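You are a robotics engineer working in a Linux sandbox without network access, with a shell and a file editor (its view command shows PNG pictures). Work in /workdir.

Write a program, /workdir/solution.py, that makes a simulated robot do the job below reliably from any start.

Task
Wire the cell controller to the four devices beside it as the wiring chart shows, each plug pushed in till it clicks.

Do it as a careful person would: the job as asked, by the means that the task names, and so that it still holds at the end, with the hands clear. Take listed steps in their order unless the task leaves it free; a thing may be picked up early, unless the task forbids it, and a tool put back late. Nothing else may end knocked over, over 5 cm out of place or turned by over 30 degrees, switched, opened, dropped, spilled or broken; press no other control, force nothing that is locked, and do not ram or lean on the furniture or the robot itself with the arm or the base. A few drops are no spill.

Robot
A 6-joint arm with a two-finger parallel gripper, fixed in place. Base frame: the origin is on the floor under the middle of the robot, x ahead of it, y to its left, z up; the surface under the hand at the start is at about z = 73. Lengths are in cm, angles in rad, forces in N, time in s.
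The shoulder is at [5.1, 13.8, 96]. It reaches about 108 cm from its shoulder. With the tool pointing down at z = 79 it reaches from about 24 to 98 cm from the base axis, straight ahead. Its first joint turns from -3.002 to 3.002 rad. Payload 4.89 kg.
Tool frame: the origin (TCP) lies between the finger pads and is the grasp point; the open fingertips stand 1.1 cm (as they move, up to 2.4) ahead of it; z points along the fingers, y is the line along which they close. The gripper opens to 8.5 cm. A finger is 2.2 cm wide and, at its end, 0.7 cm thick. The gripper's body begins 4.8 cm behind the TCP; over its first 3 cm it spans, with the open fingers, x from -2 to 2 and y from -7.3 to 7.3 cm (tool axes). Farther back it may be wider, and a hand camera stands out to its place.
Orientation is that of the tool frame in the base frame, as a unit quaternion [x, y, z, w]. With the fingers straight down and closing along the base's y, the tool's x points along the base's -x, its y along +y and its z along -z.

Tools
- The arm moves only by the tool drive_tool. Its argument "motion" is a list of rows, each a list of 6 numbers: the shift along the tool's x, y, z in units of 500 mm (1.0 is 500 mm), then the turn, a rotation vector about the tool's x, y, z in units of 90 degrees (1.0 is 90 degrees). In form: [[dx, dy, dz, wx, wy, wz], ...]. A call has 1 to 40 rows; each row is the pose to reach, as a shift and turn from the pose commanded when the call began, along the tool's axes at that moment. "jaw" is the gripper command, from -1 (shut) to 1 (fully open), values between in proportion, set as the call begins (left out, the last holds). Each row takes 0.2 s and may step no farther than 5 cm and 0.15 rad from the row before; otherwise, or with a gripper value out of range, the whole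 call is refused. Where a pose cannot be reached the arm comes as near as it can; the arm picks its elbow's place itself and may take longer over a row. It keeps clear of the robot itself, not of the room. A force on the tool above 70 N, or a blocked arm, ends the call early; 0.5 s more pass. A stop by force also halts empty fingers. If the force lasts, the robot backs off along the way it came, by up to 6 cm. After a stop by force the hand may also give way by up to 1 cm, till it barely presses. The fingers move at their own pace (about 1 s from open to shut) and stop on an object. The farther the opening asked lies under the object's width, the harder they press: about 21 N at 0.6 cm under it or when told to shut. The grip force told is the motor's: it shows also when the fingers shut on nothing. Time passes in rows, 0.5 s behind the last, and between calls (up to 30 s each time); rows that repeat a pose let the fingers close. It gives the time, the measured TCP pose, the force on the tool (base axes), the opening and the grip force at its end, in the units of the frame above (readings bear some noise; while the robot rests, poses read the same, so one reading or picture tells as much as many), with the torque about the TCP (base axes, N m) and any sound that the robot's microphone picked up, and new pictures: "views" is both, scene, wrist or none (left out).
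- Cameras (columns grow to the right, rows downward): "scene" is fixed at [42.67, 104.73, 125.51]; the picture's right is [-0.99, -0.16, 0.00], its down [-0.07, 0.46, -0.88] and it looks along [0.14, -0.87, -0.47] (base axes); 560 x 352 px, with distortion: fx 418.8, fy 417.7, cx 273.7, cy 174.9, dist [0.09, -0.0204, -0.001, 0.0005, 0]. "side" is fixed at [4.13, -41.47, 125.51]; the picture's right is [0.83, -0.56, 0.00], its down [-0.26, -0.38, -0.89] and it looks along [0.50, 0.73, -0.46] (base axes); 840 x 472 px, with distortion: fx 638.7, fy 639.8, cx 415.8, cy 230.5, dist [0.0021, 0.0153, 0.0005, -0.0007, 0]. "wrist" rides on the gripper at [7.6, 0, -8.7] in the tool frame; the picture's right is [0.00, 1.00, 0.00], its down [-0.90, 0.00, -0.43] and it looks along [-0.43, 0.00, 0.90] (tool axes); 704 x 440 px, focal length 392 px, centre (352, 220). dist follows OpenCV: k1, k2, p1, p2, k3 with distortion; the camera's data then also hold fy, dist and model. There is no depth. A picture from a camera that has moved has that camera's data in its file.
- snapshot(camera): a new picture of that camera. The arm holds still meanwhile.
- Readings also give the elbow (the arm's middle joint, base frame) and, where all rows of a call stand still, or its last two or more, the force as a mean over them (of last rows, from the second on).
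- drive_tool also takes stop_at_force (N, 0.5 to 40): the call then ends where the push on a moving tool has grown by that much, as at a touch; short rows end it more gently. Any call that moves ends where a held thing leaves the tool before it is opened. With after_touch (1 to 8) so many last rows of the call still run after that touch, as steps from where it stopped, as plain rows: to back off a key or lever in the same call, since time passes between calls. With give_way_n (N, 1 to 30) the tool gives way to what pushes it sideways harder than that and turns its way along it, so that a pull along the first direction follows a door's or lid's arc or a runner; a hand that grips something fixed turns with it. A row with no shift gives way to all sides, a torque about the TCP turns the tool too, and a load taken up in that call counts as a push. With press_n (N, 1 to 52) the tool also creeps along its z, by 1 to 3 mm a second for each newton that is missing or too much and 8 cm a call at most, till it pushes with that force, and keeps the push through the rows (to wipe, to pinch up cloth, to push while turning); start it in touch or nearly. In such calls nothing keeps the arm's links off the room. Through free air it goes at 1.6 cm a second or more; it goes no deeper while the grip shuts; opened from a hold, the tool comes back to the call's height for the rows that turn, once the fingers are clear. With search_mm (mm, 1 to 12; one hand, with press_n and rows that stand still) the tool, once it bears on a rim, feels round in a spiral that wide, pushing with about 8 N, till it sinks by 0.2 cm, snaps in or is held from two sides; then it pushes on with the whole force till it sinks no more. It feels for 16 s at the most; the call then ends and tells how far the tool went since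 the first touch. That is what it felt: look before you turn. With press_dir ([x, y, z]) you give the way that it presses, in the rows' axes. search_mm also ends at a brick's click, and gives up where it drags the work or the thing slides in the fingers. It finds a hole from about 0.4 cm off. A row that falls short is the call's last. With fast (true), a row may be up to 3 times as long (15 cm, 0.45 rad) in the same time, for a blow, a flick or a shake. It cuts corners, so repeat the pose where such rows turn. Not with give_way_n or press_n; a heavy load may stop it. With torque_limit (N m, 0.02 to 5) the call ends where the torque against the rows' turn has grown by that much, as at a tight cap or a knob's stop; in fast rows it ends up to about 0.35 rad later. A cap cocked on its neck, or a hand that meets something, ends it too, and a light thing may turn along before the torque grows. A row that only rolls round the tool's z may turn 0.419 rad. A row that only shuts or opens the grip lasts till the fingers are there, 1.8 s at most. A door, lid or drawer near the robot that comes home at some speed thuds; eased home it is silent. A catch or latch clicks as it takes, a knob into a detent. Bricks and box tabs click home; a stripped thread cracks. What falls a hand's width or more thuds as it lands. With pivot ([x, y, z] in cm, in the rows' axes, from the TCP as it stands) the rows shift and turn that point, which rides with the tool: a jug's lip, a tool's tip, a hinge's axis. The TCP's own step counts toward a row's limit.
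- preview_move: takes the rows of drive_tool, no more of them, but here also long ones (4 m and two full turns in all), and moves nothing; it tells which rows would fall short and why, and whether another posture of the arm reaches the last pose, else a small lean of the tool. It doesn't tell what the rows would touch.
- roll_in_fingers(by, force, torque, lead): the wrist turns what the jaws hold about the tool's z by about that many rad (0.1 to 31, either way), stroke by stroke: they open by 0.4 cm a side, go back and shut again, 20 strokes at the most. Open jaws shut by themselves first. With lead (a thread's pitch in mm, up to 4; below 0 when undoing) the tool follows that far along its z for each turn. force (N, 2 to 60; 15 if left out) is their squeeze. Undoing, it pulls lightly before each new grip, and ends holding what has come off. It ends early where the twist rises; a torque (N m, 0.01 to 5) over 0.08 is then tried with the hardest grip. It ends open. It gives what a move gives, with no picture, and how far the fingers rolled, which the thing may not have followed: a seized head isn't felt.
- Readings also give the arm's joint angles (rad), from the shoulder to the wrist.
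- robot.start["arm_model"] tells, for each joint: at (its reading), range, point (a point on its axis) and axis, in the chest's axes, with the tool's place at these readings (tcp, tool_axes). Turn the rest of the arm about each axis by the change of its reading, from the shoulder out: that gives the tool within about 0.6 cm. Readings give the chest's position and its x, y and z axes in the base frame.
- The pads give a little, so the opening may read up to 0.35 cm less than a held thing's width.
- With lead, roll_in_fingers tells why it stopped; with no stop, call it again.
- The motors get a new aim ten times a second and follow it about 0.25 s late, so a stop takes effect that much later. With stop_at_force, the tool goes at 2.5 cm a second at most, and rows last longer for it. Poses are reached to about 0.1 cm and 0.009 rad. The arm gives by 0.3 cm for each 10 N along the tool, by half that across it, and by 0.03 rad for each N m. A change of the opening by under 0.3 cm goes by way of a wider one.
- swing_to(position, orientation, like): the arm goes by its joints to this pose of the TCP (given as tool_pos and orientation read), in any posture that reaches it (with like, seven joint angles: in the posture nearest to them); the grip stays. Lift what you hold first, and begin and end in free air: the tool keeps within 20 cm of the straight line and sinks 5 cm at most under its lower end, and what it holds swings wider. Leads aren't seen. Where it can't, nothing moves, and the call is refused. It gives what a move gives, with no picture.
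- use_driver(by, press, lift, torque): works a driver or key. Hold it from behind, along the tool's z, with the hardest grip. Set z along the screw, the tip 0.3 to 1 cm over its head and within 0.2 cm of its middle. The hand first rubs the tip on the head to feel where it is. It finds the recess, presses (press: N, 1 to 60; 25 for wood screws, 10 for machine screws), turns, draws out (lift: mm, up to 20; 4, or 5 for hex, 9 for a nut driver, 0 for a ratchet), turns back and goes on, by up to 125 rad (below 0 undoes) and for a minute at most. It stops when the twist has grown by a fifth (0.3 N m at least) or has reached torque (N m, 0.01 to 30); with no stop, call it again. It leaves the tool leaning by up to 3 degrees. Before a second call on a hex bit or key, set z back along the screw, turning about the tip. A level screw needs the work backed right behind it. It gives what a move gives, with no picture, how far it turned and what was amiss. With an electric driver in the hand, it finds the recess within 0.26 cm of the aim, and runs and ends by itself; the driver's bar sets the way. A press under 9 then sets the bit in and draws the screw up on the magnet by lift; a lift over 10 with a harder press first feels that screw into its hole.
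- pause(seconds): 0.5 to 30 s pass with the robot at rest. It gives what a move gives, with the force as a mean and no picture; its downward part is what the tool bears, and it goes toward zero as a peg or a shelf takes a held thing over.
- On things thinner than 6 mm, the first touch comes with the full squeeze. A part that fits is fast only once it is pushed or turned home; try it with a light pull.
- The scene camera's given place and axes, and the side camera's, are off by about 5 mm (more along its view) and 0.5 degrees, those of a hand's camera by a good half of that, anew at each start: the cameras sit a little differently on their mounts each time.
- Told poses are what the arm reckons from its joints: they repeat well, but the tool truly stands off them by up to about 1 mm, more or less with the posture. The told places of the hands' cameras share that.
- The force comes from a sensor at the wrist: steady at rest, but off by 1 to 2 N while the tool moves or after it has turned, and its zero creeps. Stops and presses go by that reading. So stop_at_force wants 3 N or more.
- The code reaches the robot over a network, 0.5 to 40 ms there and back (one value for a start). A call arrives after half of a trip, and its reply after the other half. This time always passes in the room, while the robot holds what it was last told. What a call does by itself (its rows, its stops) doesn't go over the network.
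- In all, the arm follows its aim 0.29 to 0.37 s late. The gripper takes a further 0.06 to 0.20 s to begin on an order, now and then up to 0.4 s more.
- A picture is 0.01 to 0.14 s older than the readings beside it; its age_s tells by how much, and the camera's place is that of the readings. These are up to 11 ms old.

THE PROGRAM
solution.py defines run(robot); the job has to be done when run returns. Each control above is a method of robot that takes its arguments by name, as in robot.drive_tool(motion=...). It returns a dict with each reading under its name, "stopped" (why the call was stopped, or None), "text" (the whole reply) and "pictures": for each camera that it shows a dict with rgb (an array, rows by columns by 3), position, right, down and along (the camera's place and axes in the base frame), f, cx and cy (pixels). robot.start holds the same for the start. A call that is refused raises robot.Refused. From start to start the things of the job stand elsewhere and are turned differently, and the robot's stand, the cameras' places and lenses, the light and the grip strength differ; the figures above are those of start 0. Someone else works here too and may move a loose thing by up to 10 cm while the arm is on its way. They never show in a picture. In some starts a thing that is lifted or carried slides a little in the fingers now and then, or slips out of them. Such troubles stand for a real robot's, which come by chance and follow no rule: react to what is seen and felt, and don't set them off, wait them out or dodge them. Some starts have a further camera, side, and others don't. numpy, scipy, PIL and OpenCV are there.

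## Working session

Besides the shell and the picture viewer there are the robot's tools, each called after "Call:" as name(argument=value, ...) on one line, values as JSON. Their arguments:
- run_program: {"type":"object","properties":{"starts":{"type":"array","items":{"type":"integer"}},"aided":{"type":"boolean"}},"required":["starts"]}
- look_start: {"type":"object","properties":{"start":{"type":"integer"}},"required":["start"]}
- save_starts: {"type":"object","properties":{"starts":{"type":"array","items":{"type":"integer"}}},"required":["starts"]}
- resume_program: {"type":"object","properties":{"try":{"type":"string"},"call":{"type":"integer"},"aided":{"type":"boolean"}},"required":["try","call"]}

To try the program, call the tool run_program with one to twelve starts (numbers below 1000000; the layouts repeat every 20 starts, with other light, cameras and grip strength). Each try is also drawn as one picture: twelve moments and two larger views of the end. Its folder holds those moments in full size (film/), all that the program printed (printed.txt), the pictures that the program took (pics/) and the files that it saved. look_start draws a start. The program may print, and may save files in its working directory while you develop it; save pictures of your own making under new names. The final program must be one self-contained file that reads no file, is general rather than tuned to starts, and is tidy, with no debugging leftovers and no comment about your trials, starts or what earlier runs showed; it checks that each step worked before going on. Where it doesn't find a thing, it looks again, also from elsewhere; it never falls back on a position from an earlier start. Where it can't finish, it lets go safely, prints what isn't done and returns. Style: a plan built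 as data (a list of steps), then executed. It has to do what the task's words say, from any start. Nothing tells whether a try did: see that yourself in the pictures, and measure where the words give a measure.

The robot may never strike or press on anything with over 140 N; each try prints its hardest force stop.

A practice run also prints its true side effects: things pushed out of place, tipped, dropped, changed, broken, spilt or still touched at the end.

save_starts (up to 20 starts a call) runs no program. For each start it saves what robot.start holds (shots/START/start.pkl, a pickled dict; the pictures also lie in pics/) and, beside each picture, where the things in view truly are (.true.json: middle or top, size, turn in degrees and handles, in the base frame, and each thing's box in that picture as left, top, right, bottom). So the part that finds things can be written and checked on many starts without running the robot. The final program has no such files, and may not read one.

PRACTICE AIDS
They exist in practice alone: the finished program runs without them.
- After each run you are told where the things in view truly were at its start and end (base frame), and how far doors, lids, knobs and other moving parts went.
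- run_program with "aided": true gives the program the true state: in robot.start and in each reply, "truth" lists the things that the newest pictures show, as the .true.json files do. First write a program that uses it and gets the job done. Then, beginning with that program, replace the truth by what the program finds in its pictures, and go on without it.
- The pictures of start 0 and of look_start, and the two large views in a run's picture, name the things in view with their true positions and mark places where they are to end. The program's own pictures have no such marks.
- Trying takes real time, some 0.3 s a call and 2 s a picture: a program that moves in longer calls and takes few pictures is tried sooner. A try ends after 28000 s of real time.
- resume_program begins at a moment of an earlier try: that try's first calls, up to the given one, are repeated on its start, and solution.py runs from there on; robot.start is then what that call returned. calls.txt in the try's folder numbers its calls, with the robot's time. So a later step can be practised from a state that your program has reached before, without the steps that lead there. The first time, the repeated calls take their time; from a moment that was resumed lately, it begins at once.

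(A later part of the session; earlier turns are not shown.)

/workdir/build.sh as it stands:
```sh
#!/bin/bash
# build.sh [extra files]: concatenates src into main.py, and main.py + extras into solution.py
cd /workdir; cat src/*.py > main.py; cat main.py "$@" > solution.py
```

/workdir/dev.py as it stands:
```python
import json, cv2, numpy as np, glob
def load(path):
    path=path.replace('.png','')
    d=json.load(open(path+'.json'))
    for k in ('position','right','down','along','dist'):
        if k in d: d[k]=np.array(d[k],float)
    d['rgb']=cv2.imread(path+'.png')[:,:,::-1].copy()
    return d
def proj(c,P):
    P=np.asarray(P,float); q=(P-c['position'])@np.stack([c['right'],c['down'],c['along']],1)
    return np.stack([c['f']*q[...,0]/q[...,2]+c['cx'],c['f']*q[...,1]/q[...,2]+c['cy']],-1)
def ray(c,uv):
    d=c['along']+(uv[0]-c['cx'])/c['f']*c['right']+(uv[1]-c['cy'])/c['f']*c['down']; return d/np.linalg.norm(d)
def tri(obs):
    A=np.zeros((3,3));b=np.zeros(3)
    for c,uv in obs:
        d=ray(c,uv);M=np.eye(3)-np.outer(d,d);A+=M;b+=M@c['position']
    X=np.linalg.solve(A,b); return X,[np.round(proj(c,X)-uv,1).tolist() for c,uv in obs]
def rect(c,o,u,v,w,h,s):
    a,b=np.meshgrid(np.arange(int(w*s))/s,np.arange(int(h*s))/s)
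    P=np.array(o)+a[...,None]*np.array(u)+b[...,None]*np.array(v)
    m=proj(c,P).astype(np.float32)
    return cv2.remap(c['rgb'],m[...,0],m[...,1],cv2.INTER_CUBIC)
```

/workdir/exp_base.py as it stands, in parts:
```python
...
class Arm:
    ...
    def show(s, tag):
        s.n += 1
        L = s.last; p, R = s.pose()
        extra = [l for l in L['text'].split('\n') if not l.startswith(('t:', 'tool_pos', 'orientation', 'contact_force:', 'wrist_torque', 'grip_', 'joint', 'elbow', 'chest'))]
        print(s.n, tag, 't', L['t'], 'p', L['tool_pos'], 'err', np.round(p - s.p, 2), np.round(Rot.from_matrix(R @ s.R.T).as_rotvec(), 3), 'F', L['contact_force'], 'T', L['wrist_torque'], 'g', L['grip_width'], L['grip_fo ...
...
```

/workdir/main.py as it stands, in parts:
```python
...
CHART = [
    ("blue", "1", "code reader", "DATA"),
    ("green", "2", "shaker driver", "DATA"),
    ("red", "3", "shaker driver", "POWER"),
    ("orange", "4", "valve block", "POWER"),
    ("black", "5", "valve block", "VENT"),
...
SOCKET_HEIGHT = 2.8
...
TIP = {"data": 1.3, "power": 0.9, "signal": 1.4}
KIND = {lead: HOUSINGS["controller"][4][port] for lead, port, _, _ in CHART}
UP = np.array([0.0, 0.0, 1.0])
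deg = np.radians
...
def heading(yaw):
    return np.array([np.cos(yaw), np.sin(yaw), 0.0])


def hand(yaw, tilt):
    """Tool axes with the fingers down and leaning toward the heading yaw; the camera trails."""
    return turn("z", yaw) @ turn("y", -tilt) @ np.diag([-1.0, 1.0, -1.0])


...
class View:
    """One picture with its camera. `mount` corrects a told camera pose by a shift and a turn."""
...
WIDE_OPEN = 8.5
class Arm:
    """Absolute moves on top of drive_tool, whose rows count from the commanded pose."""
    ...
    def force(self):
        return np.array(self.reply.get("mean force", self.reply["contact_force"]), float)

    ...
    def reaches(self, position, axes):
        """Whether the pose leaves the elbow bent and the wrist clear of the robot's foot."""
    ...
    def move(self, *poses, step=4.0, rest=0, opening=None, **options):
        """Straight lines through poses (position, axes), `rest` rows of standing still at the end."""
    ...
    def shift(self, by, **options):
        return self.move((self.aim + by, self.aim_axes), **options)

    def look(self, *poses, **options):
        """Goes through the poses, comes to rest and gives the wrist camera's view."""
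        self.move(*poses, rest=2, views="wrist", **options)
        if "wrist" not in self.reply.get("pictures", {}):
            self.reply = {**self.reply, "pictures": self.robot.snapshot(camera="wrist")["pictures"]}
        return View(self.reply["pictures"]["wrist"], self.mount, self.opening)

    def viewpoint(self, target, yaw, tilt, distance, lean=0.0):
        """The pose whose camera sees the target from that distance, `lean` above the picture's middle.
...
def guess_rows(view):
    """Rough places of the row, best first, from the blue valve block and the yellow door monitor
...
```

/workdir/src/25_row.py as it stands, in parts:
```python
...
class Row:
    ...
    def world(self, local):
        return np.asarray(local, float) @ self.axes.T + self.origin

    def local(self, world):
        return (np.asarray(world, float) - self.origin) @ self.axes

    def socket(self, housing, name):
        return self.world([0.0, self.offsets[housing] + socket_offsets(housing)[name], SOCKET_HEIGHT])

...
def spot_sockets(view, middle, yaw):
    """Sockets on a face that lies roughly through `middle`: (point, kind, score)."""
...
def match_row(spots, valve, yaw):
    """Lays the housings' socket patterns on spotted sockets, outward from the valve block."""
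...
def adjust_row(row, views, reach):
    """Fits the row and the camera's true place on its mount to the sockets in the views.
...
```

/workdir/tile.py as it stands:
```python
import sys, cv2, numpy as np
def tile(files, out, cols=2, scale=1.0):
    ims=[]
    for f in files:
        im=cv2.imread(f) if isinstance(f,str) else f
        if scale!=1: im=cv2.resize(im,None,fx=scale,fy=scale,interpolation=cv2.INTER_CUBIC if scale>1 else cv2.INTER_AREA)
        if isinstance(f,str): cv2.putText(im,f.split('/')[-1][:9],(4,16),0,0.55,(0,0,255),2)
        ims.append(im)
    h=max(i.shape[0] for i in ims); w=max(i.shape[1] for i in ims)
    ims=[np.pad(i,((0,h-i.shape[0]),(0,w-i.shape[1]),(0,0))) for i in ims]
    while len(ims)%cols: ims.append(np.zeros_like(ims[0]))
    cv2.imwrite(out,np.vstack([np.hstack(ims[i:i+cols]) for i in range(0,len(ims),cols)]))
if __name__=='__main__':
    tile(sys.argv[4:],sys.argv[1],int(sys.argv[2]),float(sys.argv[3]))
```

```bash
cd /workdir; df -h . | tail -1
cat > exp_log.py <<'E'
import json, time
LOG = open("log.jsonl", "w")
class Spy:
    """dev only: logs every call, with the truth."""
    def __init__(s, robot):
        s.r = robot; s.start = robot.start; s.Refused = robot.Refused; s.n = 0; s.tag = ""; s.truth = []; s.t0 = time.time()
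    def __getattr__(s, name):
        f = getattr(s.r, name)
        def call(**kw):
            r = f(**kw); s.n += 1
            if r.get("truth") is not None and r.get("pictures"): s.truth = r["truth"]
            rec = {k: v for k, v in r.items() if k not in ("pictures", "text") and not k.startswith(("chest", "joints allow", "elbow"))}
            rec.update(n=s.n, call=name, tag=s.tag, real=round(time.time() - s.t0, 1), kw={k: (len(v) if k == "motion" else v) for k, v in kw.items()},
                       cams={c: [float(v) for v in p["position"]] for c, p in (r.get("pictures") or {}).items()})
            LOG.write(json.dumps(rec, default=lambda o: np.asarray(o).tolist()) + "\n"); LOG.flush()
            return r
        return call
    def note(s, **kw):
        LOG.write(json.dumps(dict(note=kw, n=s.n), default=lambda o: np.asarray(o).tolist()) + "\n"); LOG.flush()
E
cat > exp_aided.py <<'E'
def survey(arm, robot):
    guesses = sorted((g for p in robot.start["pictures"].values() for g in guess_rows(View(p))), key=lambda g: -g[0])
    _, valve, yaw = guesses[0]
    left = heading(yaw + np.pi / 2)
    spots = []; views = []
    for k, along in enumerate((8, 42)):
        middle = valve + along * left + SOCKET_HEIGHT * UP
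        p, R = arm.viewpoint(middle, yaw, deg(20), 38)
        via = [(np.r_[p[:2], max(p[2], arm.aim[2])], R)] if k == 0 else []
        views.append(arm.look(*via, (p, R), opening=WIDE_OPEN))
        spots += spot_sockets(views[-1], middle, yaw)
    row = match_row(spots, valve, yaw)
    for y, yw, tilt, dist in [(row.offsets['code reader'] - 5, 25, 28, 22), (14, -20, 10, 22), (0, 0, 32, 20), (-14, 25, 10, 22), (row.offsets['door monitor'] + 5, -25, 28, 22)]:
        views.append(arm.look(arm.viewpoint(row.world([0, y, SOCKET_HEIGHT]), row.yaw + deg(yw), deg(tilt), dist)))
    row, arm.mount, n = adjust_row(row, views, 0.8)
    return row

def run(robot):
    robot = Spy(robot)
    arm = Arm(robot)
    robot.tag = "survey"
    row = survey(arm, robot)
    robot.note(row=[row.origin, row.yaw, row.offsets], mount=arm.mount)
    def plugs(lead):
        T = robot.truth["things"] if isinstance(robot.truth, dict) else robot.truth
        out = []
        for t in T:
            if t["name"] == lead + " plug":
                yaw = deg(t.get("yaw", 0) + 90); c = np.array(t["centre"]) + heading(yaw) * (0.45 - TIP[KIND[lead]] / 2)
                if not (row.local(c)[0] > -1.7 and row.local(c)[2] > 2.3): out.append((c, yaw, t))
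        return out
    home = dict(blue=20, green=24, red=10, black=0, orange=-9, yellow=-20, purple=-33)
    for lead, port, dev, name in CHART:
        where = row.world([-7, home[lead], 0.7])
        for sock in (("controller", port), (dev, name)):
            robot.tag = f"{lead} {sock[0]} over"
            S = row.socket(*sock)
            arm.look(arm.viewpoint(where, row.yaw, deg(-8), 27), opening=WIDE_OPEN)
            P = plugs(lead)
            if not P:
                print(lead, "not seen"); continue
            side = 1 if (row.offsets[dev] > 0) != (sock[0] == "controller") else -1
            c, yaw, t = max(P, key=lambda q: side * row.local(q[0])[1])
            where = row.world(np.mean([row.local(q[0]) for q in P], 0))
            tilt = deg(14)
            while not (arm.reaches(S - 3 * heading(row.yaw) + 3 * UP, hand(row.yaw, tilt)) and arm.reaches(c + 5 * UP - heading(yaw), hand(yaw, tilt))): tilt += deg(2)
            R = hand(yaw, tilt)
            tip = c - 0.3 * heading(yaw); tip[2] = row.origin[2] + 0.2 + 1.1 * np.sin(tilt)
            tcp = tip - 2.4 * R[:, 2]
            robot.tag = f"{lead} {sock[0]} pre"
            arm.look((tcp + 5 * UP, R), opening=2.8)
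            robot.tag = f"{lead} {sock[0]} down"
            ok = arm.move((tcp, R), step=1, stop_at_force=6)
            robot.tag = f"{lead} {sock[0]} shut"
            arm.look(opening=0)
            hold = R.T @ (c - arm.position)
            g = arm.opening
            R2 = hand(row.yaw, tilt)
            robot.tag = f"{lead} {sock[0]} held"
            loc = row.local(c); ly = row.local(S)[1]
            at = lambda x, y, z, R: (row.world([x, y, z]) - R @ hold, R)
            arm.look(at(min(loc[0], -5), loc[1], 5.5, R), at(-10, ly, 5.5, R2), step=2)
            robot.tag = f"{lead} {sock[0]} front"
            x = -1.4 - TIP[KIND[lead]] - 0.5
            arm.move(at(x - 1, ly, 5.5, R2), step=2)
            arm.look(at(x - 1, ly, 2.8, R2), at(x, ly, 2.8, R2), step=1)
            robot.tag = f"{lead} {sock[0]} push"
            t0 = arm.reply["t"]
            arm.move(rest=3, press_n=15, press_dir=[float(v) for v in arm.aim_axes.T @ heading(row.yaw)], search_mm=4)
            r = arm.reply
            print(lead, sock[0][:4], "tilt", t.get("tilt"), ok, "g", g, r.get("heard"), r.get("the tool went since the first touch"), round(r["t"] - t0, 1), "front", row.local(arm.position + arm.axes @ hold)[0].round(2) + 1.4, str(r["stopped"])[:25])
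            arm.aim, arm.aim_axes = arm.position, arm.axes
            robot.tag = f"{lead} {sock[0]} open"
            arm.move(opening=2.6)
            arm.shift(6 * UP - 1.5 * heading(row.yaw), step=2)
    robot.tag = "end"
    for y in (-20, 0, 22):
        arm.look(arm.viewpoint(row.world([-7, y, 0]), row.yaw, deg(-8), 30), opening=WIDE_OPEN)
    print("real", round(time.time() - robot.t0))
E
./build.sh exp_log.py exp_aided.py
```

```text
/dev/vda        252G  1.6G   80G   2% /
```

Call:
run_program(starts=[0,1,4,15], aided=true)

```text
start 0: the program ran to its end; ended at 277 s after 114 calls; force stops 0; side effects: none; picture: runs/006_start0/film.png
truly, at the start (base frame, cm): blue lead middle [41.9, 46.2, 73.3]; blue plug middle [52.4, 51.3, 73.7], turned -75.0 degrees; blue plug middle [53.5, 47.0, 73.7], turned -75.0 degrees; green lead middle [52.9, 55.1, 73.3]; green plug middle [63.1, 51.5, 73.7], turned -106.0 degrees; green plug middle [61.8, 47.3, 73.7], turned -106.0 degrees; red lead middle [44.5, 39.5, 73.3]; red plug middle [55.7, 42.3, 73.7], turned -87.0 degrees; red plug middle [55.9, 37.9, 73.7], turned -87.0 degrees; orange lead middle [52.2, 25.7, 73.4]; orange plug middle [63.5, 24.1, 73.7], turned -107.0 degrees; orange plug middle [62.2, 19.9, 73.7], turned -109.0 degrees; black lead middle [48.3, 32.2, 73.4]; black plug middle [60.0, 33.4, 73.7], turned -94.0 degrees; black plug middle [59.5, 29.2, 73.7], turned -94.0 degrees; purple lead middle [52.4, -7.8, 73.3]
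truly, at the end (base frame, cm): blue lead middle [53.8, 57.1, 74.4]; blue plug middle [65.2, 63.9, 75.8], turned -87.0 degrees; blue plug middle [55.1, 44.5, 74.0], turned 163.0 degrees; green lead middle [56.1, 47.0, 74.2]; green plug middle [65.3, 49.8, 75.8], turned -91.0 degrees; green plug middle [65.0, 37.4, 75.8], turned -94.0 degrees; red lead middle [57.7, 11.9, 73.9]; red plug middle [53.7, 29.1, 73.8], turned 0.0 degrees; red plug middle [64.3, 2.3, 73.8], turned 11.0 degrees; orange lead middle [55.1, 21.0, 74.1]; orange plug middle [65.0, 30.5, 75.7], turned -91.0 degrees; orange plug middle [65.1, 11.8, 75.9], turned -90.0 degrees; black lead middle [52.8, 26.3, 73.7]; black plug middle [65.1, 27.1, 75.7], turned -90.0 degrees; black plug middle [60.6, 31.6, 73.7], turned -40.0 degrees; purple lead middle [52.4, -7.8, 73.3]
blue cont tilt 90 True g 1.6 snap [0.71, 0.03, 0.17] 5.6 front -0.15000000000000013 stopped in row 3: it sank
blue code tilt 90 True g 1.6 snap [0.98, 0.02, 0.19] 4.8 front -0.07000000000000006 stopped in row 3: it sank
green cont tilt 90 True g 1.6 None [0.62, 0.04, 0.06] 3.9 front -0.3800000000000001 stopped in row 3: it sank
green shak tilt 90 True g 1.6 snap [0.98, 0.04, 0.17] 4.8 front -0.020000000000000018 stopped in row 3: it sank
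red cont tilt 90 True g 1.6 snap [0.75, 0.01, 0.16] 4.4 front -0.020000000000000018 stopped in row 3: it sank
red shak tilt 90 False g 0.36 None [0.0, -0.3, 0.3] 18.9 front 0.5299999999999999 None
orange cont tilt 90 True g 1.6 snap [0.75, 0.03, 0.12] 4.2 front 0.0 stopped in row 3: it sank
orange valv tilt 90 True g 1.6 snap [0.73, 0.02, 0.07] 4.0 front -0.08000000000000007 stopped in row 3: it sank
black cont tilt 90 False g 1.6 None [0.84, -0.02, 0.09] 4.6 front -0.30000000000000004 stopped in row 3: it sank
black valv tilt 89 False g 0.32 None [0.5, 0.21, -0.1] 20.0 front 0.21999999999999997 None
purple not seen
purple not seen
yellow not seen
yellow not seen
real 569

start 1: the program ran to its end; ended at 279 s after 114 calls; force stops 0; side effects: none; picture: runs/006_start1/film.png
truly, at the start (base frame, cm): blue lead middle [62.6, 39.1, 73.4]; blue plug middle [71.1, 47.1, 73.7], turned -57.0 degrees; blue plug middle [73.4, 43.4, 73.7], turned -58.0 degrees; green lead middle [52.3, 50.5, 73.3]; green plug middle [64.0, 50.3, 73.7], turned -102.0 degrees; green plug middle [63.1, 46.0, 73.7], turned -102.0 degrees; red lead middle [58.2, 34.6, 73.3]; red plug middle [69.3, 37.5, 73.7], turned -86.0 degrees; red plug middle [69.6, 33.1, 73.7], turned -87.0 degrees; orange lead middle [61.4, 10.8, 73.3]; orange plug middle [71.2, 16.4, 73.7], turned -67.0 degrees; orange plug middle [72.9, 12.4, 73.7], turned -67.0 degrees; black lead middle [59.4, 24.5, 73.3]; black plug middle [70.5, 27.9, 73.7], turned -84.0 degrees; black plug middle [71.0, 23.5, 73.7], turned -84.0 degrees; purple lead middle [50.9, -2.0, 73.3]
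truly, at the end (base frame, cm): blue lead middle [66.0, 45.0, 74.4]; blue plug middle [75.1, 58.8, 75.8], turned -84.0 degrees; blue plug middle [75.2, 35.6, 75.7], turned -88.0 degrees; green lead middle [64.3, 39.5, 74.4]; green plug middle [75.3, 44.8, 75.9], turned -90.0 degrees; green plug middle [75.2, 32.4, 75.7], turned -94.0 degrees; red lead middle [62.4, 32.3, 73.8]; red plug middle [71.5, 34.6, 73.8], turned -105.0 degrees; red plug middle [74.9, 28.9, 75.8], turned -90.0 degrees; orange lead middle [64.8, 16.0, 74.2]; orange plug middle [75.0, 25.4, 75.7], turned -88.0 degrees; orange plug middle [75.1, 6.8, 75.9], turned -90.0 degrees; black lead middle [64.3, 9.2, 74.3]; black plug middle [71.6, 23.7, 73.7], turned -40.0 degrees; black plug middle [75.3, -0.8, 75.8], turned -90.0 degrees; purple lead middle [50.9, -2.0, 73.3]
blue cont tilt 90 True g 1.6 snap [1.3, 0.16, 0.06] 4.5 front -0.10000000000000009 stopped in row 3: it sank
blue code tilt 90 True g 1.6 snap [0.88, 0.04, 0.14] 4.3 front -0.16000000000000014 stopped in row 3: it sank
green cont tilt 90 True g 1.6 snap [0.97, 0.02, 0.15] 4.5 front -0.020000000000000018 stopped in row 3: it sank
green shak tilt 90 True g 1.6 snap [0.75, 0.06, 0.19] 5.5 front -0.1100000000000001 stopped in row 3: it sank
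red cont tilt 90 False g 1.6 snap [1.05, 0.05, 0.29] 5.1 front -0.07000000000000006 stopped in row 3: it sank
red shak tilt 82 False g 0.0 None [0.0, -0.93, 0.1] 16.0 front 0.69 None
orange cont tilt 90 True g 1.6 snap [0.7, 0.02, 0.12] 4.2 front -0.050000000000000044 stopped in row 3: it sank
orange valv tilt 90 True g 1.6 snap [0.74, -0.02, 0.14] 4.4 front -0.07000000000000006 stopped in row 3: it sank
black cont tilt 90 True g 1.67 None [-11.43, -0.16, 0.15] 19.7 front -10.85 None
black valv tilt 90 False g 1.6 snap [1.02, 0.01, 0.15] 5.4 front -0.10000000000000009 stopped in row 3: it sank
purple not seen
purple not seen
yellow not seen
yellow not seen
real 470

start 4: the program ran to its end; ended at 296 s after 114 calls; force stops 0; side effects: none; picture: runs/006_start4/film.png
truly, at the start (base frame, cm): blue lead middle [50.1, 52.2, 73.4]; blue plug middle [61.6, 53.4, 73.7], turned -96.0 degrees; blue plug middle [61.2, 49.0, 73.7], turned -96.0 degrees; green lead middle [42.7, 46.9, 73.2]; green plug middle [53.9, 50.2, 73.7], turned -84.0 degrees; green plug middle [54.3, 45.8, 73.7], turned -84.0 degrees; red lead middle [51.2, 42.7, 73.3]; red plug middle [62.8, 45.0, 73.7], turned -99.0 degrees; red plug middle [62.1, 40.7, 73.7], turned -99.0 degrees; orange lead middle [54.3, 19.0, 73.3]; orange plug middle [64.4, 23.9, 73.7], turned -74.0 degrees; orange plug middle [66.0, 19.7, 73.7], turned -76.0 degrees; black lead middle [53.7, 26.6, 73.3]; black plug middle [63.3, 33.2, 73.7], turned -67.0 degrees; black plug middle [65.1, 29.1, 73.7], turned -67.0 degrees; purple lead middle [50.5, -4.3, 73.3]
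truly, at the end (base frame, cm): blue lead middle [61.5, 52.4, 75.0]; blue plug middle [70.3, 64.0, 75.8], turned -89.0 degrees; blue plug middle [70.3, 40.8, 75.8], turned -92.0 degrees; green lead middle [44.6, 47.6, 73.3]; green plug middle [55.6, 50.2, 73.7], turned -90.0 degrees; green plug middle [56.2, 48.1, 73.7], turned -79.0 degrees; red lead middle [60.1, 43.6, 74.4]; red plug middle [70.1, 54.2, 75.9], turned -90.0 degrees; red plug middle [70.1, 33.9, 75.8], turned -91.0 degrees; orange lead middle [60.8, 14.1, 75.1]; orange plug middle [63.3, 9.7, 74.0], turned -66.0 degrees; orange plug middle [70.1, 11.8, 75.8], turned -89.0 degrees; black lead middle [60.5, 21.6, 74.2]; black plug middle [70.3, 27.1, 75.8], turned -89.0 degrees; black plug middle [68.2, 29.1, 73.7], turned -36.0 degrees; purple lead middle [50.5, -4.3, 73.3]
blue cont tilt 90 True g 1.6 snap [0.93, 0.01, 0.11] 4.5 front 0.010000000000000009 stopped in row 3: it sank
blue code tilt 90 True g 1.6 snap [0.74, 0.03, 0.17] 5.2 front -0.06000000000000005 stopped in row 3: it sank
green cont tilt 90 False g 0.0 None [0.01, 0.03, 0.09] 19.5 front 0.6199999999999999 None
green shak tilt 90 False g 0.71 None [0.01, -0.36, -0.57] 19.5 front 0.5899999999999999 None
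red cont tilt 90 True g 1.6 snap [0.77, -0.01, 0.15] 4.2 front -0.020000000000000018 stopped in row 3: it sank
red shak tilt 90 True g 1.6 snap [0.75, 0.02, 0.11] 4.1 front -0.020000000000000018 stopped in row 3: it sank
orange cont tilt 90 True g 1.6 snap [0.73, 0.02, 0.11] 4.1 front -0.030000000000000027 stopped in row 3: it sank
orange valv tilt 90 True g 1.6 snap [0.73, -0.02, 0.08] 4.3 front -0.010000000000000009 stopped in row 3: it sank
black cont tilt 90 True g 1.6 snap [1.02, 0.0, 0.12] 5.0 front 0.04999999999999982 stopped in row 3: it sank
black valv tilt 90 False g 0.24 None [0.3, -0.1, 0.02] 13.3 front 0.5899999999999999 stopped in row 3: it sank
purple not seen
purple not seen
yellow not seen
yellow not seen
real 496

start 15: the program ran to its end; ended at 335 s after 114 calls; force stops 0; side effects: none; picture: runs/006_start15/film.png
truly, at the start (base frame, cm): blue lead middle [42.6, 46.1, 73.4]; blue plug middle [55.3, 47.4, 73.7], turned -87.0 degrees; blue plug middle [52.5, 43.4, 73.7], turned -85.0 degrees; green lead middle [42.4, 50.9, 73.4]; green plug middle [50.5, 59.3, 73.7], turned -55.0 degrees; green plug middle [53.1, 55.7, 73.7], turned -55.0 degrees; red lead middle [47.9, 38.0, 73.3]; red plug middle [59.3, 36.5, 73.7], turned -109.0 degrees; red plug middle [57.9, 32.3, 73.7], turned -109.0 degrees; orange lead middle [39.3, 20.8, 73.4]; orange plug middle [50.7, 18.8, 73.7], turned -111.0 degrees; orange plug middle [49.0, 14.5, 73.7], turned -111.0 degrees; black lead middle [46.0, 21.6, 73.9]; black plug middle [56.7, 25.9, 73.7], turned -78.0 degrees; black plug middle [57.6, 21.6, 73.7], turned -78.0 degrees; purple lead middle [34.6, -2.9, 73.3]
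truly, at the end (base frame, cm): blue lead middle [50.6, 47.0, 74.2]; blue plug middle [60.2, 59.0, 75.7], turned -89.0 degrees; blue plug middle [60.2, 35.8, 75.7], turned -93.0 degrees; green lead middle [51.6, 38.0, 74.5]; green plug middle [60.7, 23.9, 74.0], turned 2.0 degrees; green plug middle [51.1, 56.6, 74.1], turned -179.0 degrees; red lead middle [48.6, 35.0, 73.7]; red plug middle [59.3, 36.6, 73.7], turned -110.0 degrees; red plug middle [59.6, 29.2, 75.7], turned -96.0 degrees; orange lead middle [49.8, 16.3, 74.5]; orange plug middle [60.1, 25.5, 75.7], turned -90.0 degrees; orange plug middle [60.1, 6.8, 75.9], turned -90.0 degrees; black lead middle [54.5, 24.1, 75.1]; black plug middle [59.0, 34.0, 73.7], turned -47.0 degrees; black plug middle [60.5, 32.4, 73.7], turned -9.0 degrees; purple lead middle [34.6, -2.9, 73.3]
blue cont tilt 90 True g 1.6 snap [1.01, 0.02, 0.15] 4.6 front 0.06999999999999984 stopped in row 3: it sank
blue code tilt 90 True g 1.6 snap [0.97, -0.02, 0.13] 4.4 front 0.07999999999999985 stopped in row 3: it sank
green cont tilt 90 True g 1.6 snap [0.95, -0.01, 0.14] 4.7 front 0.1399999999999999 stopped in row 3: it sank
green shak tilt 90 False g 0.0 None [0.01, 0.13, 0.46] 19.5 front 0.71 None
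red cont tilt 90 True g 1.6 None [0.74, 0.03, 0.8] 13.3 front -0.20000000000000018 stopped in row 3: it sank
red shak tilt 90 False g 0.0 None [0.04, 0.25, 0.33] 19.7 front 0.69 None
orange cont tilt 90 True g 1.6 snap [1.52, 0.02, 0.19] 3.9 front -0.07000000000000006 stopped in row 3: it sank
orange valv tilt 90 True g 1.6 snap [0.69, -0.08, 0.09] 8.6 front 0.039999999999999813 stopped in row 3: it sank
black cont tilt 90 False g 0.0 None [-13.89, -0.06, 0.57] 19.6 front -13.33 None
black valv tilt 88 False g 3.0 None None 12.7 front 5.9399999999999995 None
purple not seen
purple not seen
yellow not seen
yellow not seen
real 525
```

```bash
cd /workdir; cat >> dev.py <<'E'
def runlog(run):
    """records of a run, each with .file for its wrist picture"""
    recs=[json.loads(l) for l in open(f'runs/{run}/log.jsonl')]
    files=[(f[:-5],json.load(open(f))['position']) for f in sorted(glob.glob(f'runs/{run}/pics/*_wrist.json'))]
    i=0
    for r in recs:
        if 'wrist' in r.get('cams',{}):
            j=i
            while j<len(files) and np.abs(np.array(files[j][1])-r['cams']['wrist']).max()>1e-6: j+=1
            if j<len(files): r['file']=files[j][0]; i=j+1
    return recs
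E
cat > show.py <<'E'
import sys,re
from dev import *
from tile import tile
run,pat=sys.argv[1],sys.argv[2]
cols=int(sys.argv[3]) if len(sys.argv)>3 else 3; sc=float(sys.argv[4]) if len(sys.argv)>4 else 0.7
ims=[]
for r in runlog(run):
    if 'file' in r and re.search(pat,f"{r['n']} {r['tag']}"):
        im=cv2.imread(r['file']+'.png'); im=cv2.resize(im,None,fx=sc,fy=sc,interpolation=cv2.INTER_AREA if sc<1 else cv2.INTER_CUBIC)
        cv2.putText(im,f"{r['n']} {r['tag']}",(4,16),0,0.5,(255,255,255),2); cv2.putText(im,f"{r['n']} {r['tag']}",(4,16),0,0.5,(0,0,0),1); ims.append(im)
tile(ims,'v/a.png',cols)
print(len(ims))
E
ls runs/006_start0; python3 show.py 006_start4 'over|end' 3 0.7; head -c 1500 runs/006_start4/log.jsonl
```

```text
calls.txt
film
film.png
log.jsonl
pics
printed.txt
solution.py
17
{"stopped": null, "t": 3.7, "tool_pos": [54.15, 16.31, 96.84], "orientation": [-0.008, 0.984, 0.0, 0.175], "contact_force": [1.4, -0.3, 1.4], "mean force": [1.59, -0.15, 1.13], "wrist_torque": [0.02, 0.27, 0.01], "grip_width": 8.53, "grip_force": 0.1, "joint angles": [0.072, -0.017, 0.0, 2.196, 2.529, 1.593, 0.052], "truth": [{"name": "blue lead", "centre": [50.1, 52.2, 73.4], "corners": [[43.8, 55.5, 73.2], [43.0, 50.6, 73.5], [58.9, 49.2, 73.7], [59.3, 53.6, 73.7]], "top_z": 73.7}, {"name": "blue plug", "centre": [61.6, 53.4, 73.7], "size": [1.6, 1.4, 5.0], "yaw": -96.0, "tilt": 90, "foot_top_z": [73.0, 74.4]}, {"name": "blue plug", "centre": [61.2, 49.0, 73.7], "size": [1.6, 1.4, 5.0], "yaw": -96.0, "tilt": 90, "foot_top_z": [73.0, 74.4]}, {"name": "green lead", "centre": [42.7, 46.9, 73.2], "corners": [[51.6, 50.0, 73.7], [35.3, 47.7, 72.7], [35.4, 44.3, 72.7], [52.0, 45.6, 73.7]], "top_z": 73.7}, {"name": "green plug", "centre": [53.9, 50.2, 73.7], "size": [1.6, 1.4, 5.0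], "yaw": -84.0, "tilt": 90, "foot_top_z": [73.0, 74.4]}, {"name": "green plug", "centre": [54.3, 45.8, 73.7], "size": [1.6, 1.4, 5.0], "yaw": -84.0, "tilt": 90, "foot_top_z": [73.0, 74.4]}, {"name": "red lead", "centre": [51.2, 42.7, 73.3], "corners": [[60.7, 45.3, 73.7], [43.6, 43.9, 73.2], [43.8, 40.2, 73.2], [60.0, 41.0, 73.7]], "top_z": 73.7}, {"name": "red plug", "centre": [62.8, 45.0, 73.7], "size": [1.6, 1.4, 4.6], "yaw": -99.0, "tilt": 90, "foot_top_z": [73.0, 74.4]}, {"name": "red plug", "centre
```

View /workdir/v/a.png

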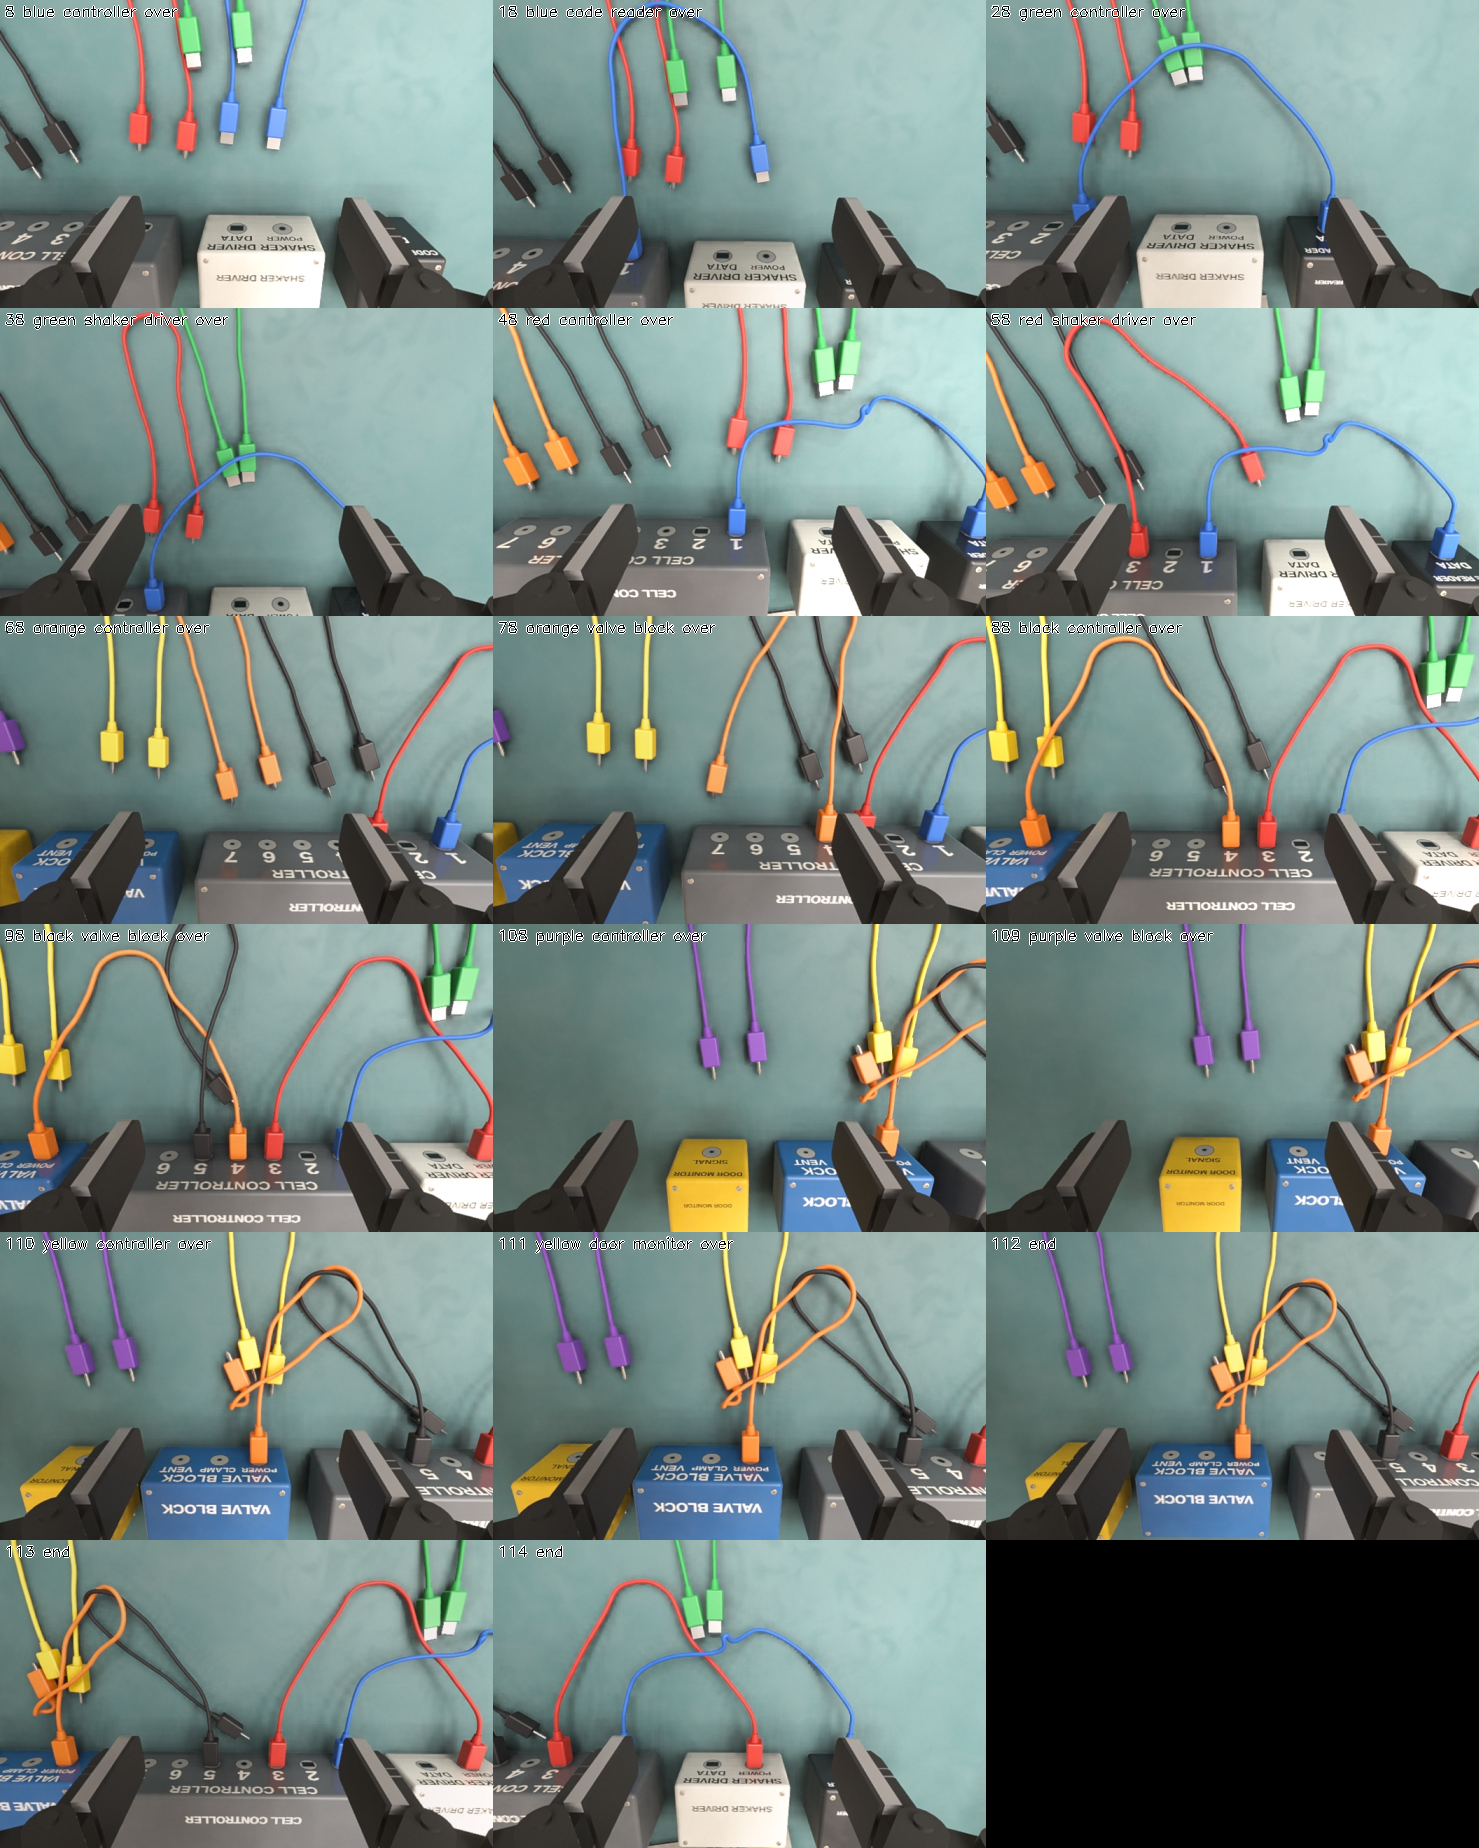

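```bash
cd /workdir
python3 - <<'E'
s=open('/workdir/exp_aided.py').read()
head=s[:s.index("    home = dict")]
open('/workdir/exp_cap.py','w').write(head+'''
    for lead, port, y in (("blue", "1", 20), ("red", "3", 10), ("black", "5", 0))[::-1]:
        S = row.socket("controller", port)
        robot.tag = lead + " over"
        arm.look(arm.viewpoint(row.world([-7, y, 0.7]), row.yaw, deg(-8), 27), opening=WIDE_OPEN)
        c, yaw, t = min(plugs(lead), key=lambda q: row.local(q[0])[1])
        tilt = deg(14); R = hand(yaw, tilt)
        tip = c - 0.3 * heading(yaw); tip[2] = row.origin[2] + 0.2 + 1.1 * np.sin(tilt)
        tcp = tip - 2.4 * R[:, 2]
        arm.look((tcp + 5 * UP, R), opening=2.8)
        arm.move((tcp, R), step=1, stop_at_force=6)
        robot.tag = lead + " shut"
        arm.look(opening=0)
        hold = R.T @ (c - arm.position); R2 = hand(row.yaw, tilt); ly = row.local(S)[1]; loc = row.local(c)
        at = lambda x, y, z, R=R2: (row.world([x, y, z]) - R @ hold, R)
        robot.tag = lead + " held"
        arm.look(at(min(loc[0], -5), loc[1], 5.5, R), at(-10, ly, 5.5), step=2)
        x = -1.4 - TIP[KIND[lead]]
        now = lambda: row.local(arm.position + arm.axes @ hold) - [x, ly, 2.8]
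        arm.move(at(x - 1, ly, 5.5), step=2)
        robot.tag = lead + " front"
        arm.look(at(x - 1, ly, 2.8), at(x - 0.3, ly, 2.8), step=1)
        for dy, dz in [(0, 0), (0, .08), (0, .16), (0, .24), (0, -.08), (0, -.16), (.08, 0.04), (.16, 0.04), (-.08, 0.04), (-.16, 0.04)]:
            robot.tag = f"{lead} try {dy} {dz}"
            arm.move(at(x - 0.3, ly + dy, 2.8 + dz), rest=2); f0 = arm.force; a = now()
            arm.move(at(x + 0.4, ly + dy, 2.8 + dz), step=0.3, rest=1)
            print(lead, dy, dz, a.round(2), now().round(2), (np.array(arm.reply["contact_force"]) - f0).round(1), arm.reply.get("heard"))
            arm.move(at(x - 0.3, ly + dy, 2.8 + dz), step=0.4)
        arm.move(at(x - 0.3, ly, 2.84), rest=2); f0 = arm.force
        robot.tag = lead + " push"
        for d in np.arange(0.3, TIP[KIND[lead]] + 0.9, 0.15):
            arm.move(at(x + d, ly, 2.84), step=0.4)
            print(lead, "push", round(d, 2), now().round(2), (np.array(arm.reply["contact_force"]) - f0).round(1), arm.reply.get("heard"))
            if abs(arm.force[0]) > 22: break
        robot.tag = lead + " in"
        arm.look()
        robot.tag = lead + " pull"
        for d in np.arange(TIP[KIND[lead]], -0.3, -0.15):
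            arm.move(at(x + d, ly, 2.84), step=0.4)
            print(lead, "pull", round(d, 2), now().round(2), (np.array(arm.reply["contact_force"]) - f0).round(1), arm.reply.get("heard"))
        arm.look()
        arm.move(at(x + TIP[KIND[lead]] + 0.5, ly, 2.84), step=0.3)
        print(lead, "again", now().round(2), arm.force, arm.reply.get("heard"))
        arm.move(at(x + TIP[KIND[lead]], ly, 2.84), step=0.3)
        arm.move(opening=2.6); arm.shift(6 * UP - 1.5 * heading(row.yaw), step=2)
    print("-" * 1500)
''')
E
./build.sh exp_log.py exp_cap.py
```

```text
(no output)
```

Call:
run_program(starts=[0,9], aided=true)

```text
start 0: the program ran to its end; ended at 255 s after 205 calls; force stops 0; side effects: none; picture: runs/007_start0/film.png
truly, at the start (base frame, cm): blue lead middle [41.9, 46.2, 73.3]; blue plug middle [52.4, 51.3, 73.7], turned -75.0 degrees; blue plug middle [53.5, 47.0, 73.7], turned -75.0 degrees; green lead middle [52.9, 55.1, 73.3]; green plug middle [63.1, 51.5, 73.7], turned -106.0 degrees; green plug middle [61.8, 47.3, 73.7], turned -106.0 degrees; red lead middle [44.5, 39.5, 73.3]; red plug middle [55.7, 42.3, 73.7], turned -87.0 degrees; red plug middle [55.9, 37.9, 73.7], turned -87.0 degrees; orange lead middle [52.2, 25.7, 73.4]; orange plug middle [63.5, 24.1, 73.7], turned -107.0 degrees; orange plug middle [62.2, 19.9, 73.7], turned -109.0 degrees; black lead middle [48.3, 32.2, 73.4]; black plug middle [60.0, 33.4, 73.7], turned -94.0 degrees; black plug middle [59.5, 29.2, 73.7], turned -94.0 degrees; purple lead middle [52.4, -7.8, 73.3]
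truly, at the end (base frame, cm): blue lead middle [50.3, 40.3, 74.0]; blue plug middle [52.7, 51.1, 73.7], turned -59.0 degrees; blue plug middle [65.3, 40.7, 75.9], turned -90.0 degrees; green lead middle [52.9, 55.2, 73.3]; green plug middle [63.1, 51.5, 73.7], turned -106.0 degrees; green plug middle [61.8, 47.4, 73.7], turned -108.0 degrees; red lead middle [52.1, 33.3, 74.2]; red plug middle [57.3, 43.9, 73.7], turned -45.0 degrees; red plug middle [65.1, 33.9, 75.9], turned -90.0 degrees; orange lead middle [51.7, 24.7, 73.4]; orange plug middle [63.4, 24.1, 73.7], turned -105.0 degrees; orange plug middle [62.0, 19.9, 73.7], turned -103.0 degrees; black lead middle [51.8, 28.3, 73.9]; black plug middle [60.2, 33.5, 73.7], turned -89.0 degrees; black plug middle [65.3, 27.1, 75.8], turned -90.0 degrees; purple lead middle [52.4, -7.8, 73.3]
.02 0.02] [-11.5   0.    2.2] None
blue push 1.35 [ 1.02  0.02 -0.  ] [-10.2  -0.2   2. ] None
blue push 1.5 [ 1.21 -0.01 -0.02] [-10.3  -0.2   2. ] snap
blue push 1.65 [ 1.27  0.02 -0.  ] [-12.9  -0.4   3. ] None
blue push 1.8 [1.27 0.01 0.  ] [-15.9  -0.9   3.6] None
blue push 1.95 [1.28 0.02 0.01] [-22.   -2.4   4.2] None
blue pull 1.3 [ 1.28  0.01 -0.02] [-4.9  2.1  0.8] None
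blue pull 1.15 [ 1.27  0.01 -0.03] [ 2.3  1.3 -0.4] None
blue pull 1.0 [ 1.27  0.01 -0.03] [ 5.3  1.8 -0.8] None
blue pull 0.85 [ 1.23 -0.01 -0.05] [ 9.7  3.2 -1.8] None
blue pull 0.7 [ 1.09 -0.   -0.05] [ 9.6  1.1 -1.2] None
blue pull 0.55 [ 0.98 -0.03 -0.02] [10.   3.2 -1.6] None
blue pull 0.4 [ 0.56 -0.02 -0.01] [ 3.6  1.6 -0.4] None
blue pull 0.25 [ 0.31 -0.03 -0.03] [1.3 2.  0.2] pop
blue pull 0.1 [ 0.07 -0.05 -0.01] [ 0.2 -0.1  0.4] None
blue pull -0.05 [-0.02 -0.05 -0.02] [ 0.4 -0.3  0.6] None
blue pull -0.2 [-0.24 -0.   -0.03] [0.3 0.2 0.4] None
blue again [ 1.26  0.   -0.01] [-17.5   0.5   1.4] snap
------------------------------------------------------------------------------------------------------------------------------------------------------------------------------------------------------------------------------------------------------------------------------------------------------------------------------------------------------------------------------------------------------------------------------------------------------------------------------------------------------------------------------------------------------------------------------------------------------------------------------------------------------------------------------------------------------------------------------------------------------------------------------------------------------------------------------------------------------------------------------------------------------------------------------------------------------------------------------------------------------------------------------------------------------------------------------------------------------------------------------------------------------------------------------------------------------------------------------------------------------------------------------------------------------------------------------------------------------------------------------------------------------------------------------------------------------------------------------------------------------------------------------------------------------------

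start 9: the program ran to its end; ended at 260 s after 207 calls; force stops 0; side effects: none; picture: runs/007_start9/film.png
truly, at the start (base frame, cm): blue lead middle [36.8, 39.3, 73.3]; blue plug middle [45.8, 46.7, 73.7], turned -62.0 degrees; blue plug middle [47.9, 42.8, 73.7], turned -62.0 degrees; green lead middle [40.6, 53.3, 73.3]; green plug middle [50.6, 59.2, 73.7], turned -70.0 degrees; green plug middle [52.1, 55.1, 73.7], turned -70.0 degrees; red lead middle [43.8, 35.2, 73.4]; red plug middle [55.0, 38.0, 73.7], turned -82.0 degrees; red plug middle [55.1, 34.2, 73.7], turned -84.0 degrees; orange lead middle [37.8, 22.0, 73.3]; orange plug middle [49.1, 19.8, 73.7], turned -112.0 degrees; orange plug middle [47.4, 15.7, 73.7], turned -112.0 degrees; black lead middle [45.9, 27.3, 73.3]; black plug middle [57.4, 25.6, 73.7], turned -106.0 degrees; black plug middle [56.1, 21.4, 73.7], turned -110.0 degrees; purple lead middle [40.9, -1.4, 73.4]
truly, at the end (base frame, cm): blue lead middle [46.2, 34.3, 74.0]; blue plug middle [46.3, 47.2, 73.7], turned -21.0 degrees; blue plug middle [60.3, 35.7, 75.8], turned -90.0 degrees; green lead middle [40.6, 53.3, 73.3]; green plug middle [50.6, 59.2, 73.7], turned -70.0 degrees; green plug middle [52.1, 55.1, 73.7], turned -70.0 degrees; red lead middle [47.1, 30.4, 74.0]; red plug middle [55.1, 38.0, 73.7], turned -72.0 degrees; red plug middle [60.1, 28.9, 75.8], turned -90.0 degrees; orange lead middle [37.8, 22.0, 73.3]; orange plug middle [49.1, 19.8, 73.7], turned -112.0 degrees; orange plug middle [47.4, 15.7, 73.7], turned -112.0 degrees; black lead middle [47.7, 23.2, 74.0]; black plug middle [57.4, 25.6, 73.7], turned -99.0 degrees; black plug middle [60.3, 22.1, 75.8],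 turned -90.0 degrees; purple lead middle [40.9, -1.4, 73.4]
[0.97 0.01 0.03] [-12.5  -0.3   2. ] None
blue push 1.5 [ 1.22 -0.    0.01] [-8.6  0.3  1.6] snap
blue push 1.65 [1.35 0.   0.01] [-9.8 -0.9  1.7] None
blue push 1.8 [1.37 0.   0.02] [-15.4  -0.6   3.1] None
blue push 1.95 [ 1.37 -0.01  0.01] [-18.7   0.4   5.3] None
blue push 2.1 [ 1.4   0.02 -0.04] [-22.5  -1.    4.1] None
blue pull 1.3 [ 1.4   0.02 -0.07] [-1.   0.3 -0.3] None
blue pull 1.15 [ 1.39  0.02 -0.07] [ 3.2  1.6 -1. ] None
blue pull 1.0 [ 1.32  0.01 -0.07] [ 8.5  2.2 -1.6] None
blue pull 0.85 [ 1.21 -0.01 -0.06] [ 8.8  1.1 -3.9] None
blue pull 0.7 [ 1.09 -0.02 -0.1 ] [ 9.   1.6 -4.3] None
blue pull 0.55 [ 0.74 -0.01 -0.07] [ 3.8  1.2 -2.8] None
blue pull 0.4 [ 0.57 -0.01 -0.06] [ 3.3  1.1 -2.2] None
blue pull 0.25 [ 0.27 -0.03 -0.08] [-0.2  1.  -1.8] pop
blue pull 0.1 [ 0.13 -0.04 -0.04] [ 0.2 -0.   0.2] None
blue pull -0.05 [-0.02 -0.   -0.06] [0.3 0.2 0. ] None
blue pull -0.2 [-0.15 -0.05 -0.05] [0.4 0.5 0.2] None
blue again [ 1.37  0.06 -0.01] [-10.6  -0.7  -1. ] snap
--------------------------------------------------------------------------------------------------------------------------------------------------------------------------------------------------------------------------------------------------------------------------------------------------------------------------------------------------------------------------------------------------------------------------------------------------------------------------------------------------------------------------------------------------------------------------------------------------------------------------------------------------------------------------------------------------------------------------------------------------------------------------------------------------------------------------------------------------------------------------------------------------------------------------------------------------------------------------------------------------------------------------------------------------------------------------------------------------------------------------------------------------------------------------------------------------------------------------------------------------------------------------------------------------------------------------------------------------------------------------------------------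----------------------------------------------------------------------------------------------------------------------------------------------------------------
```

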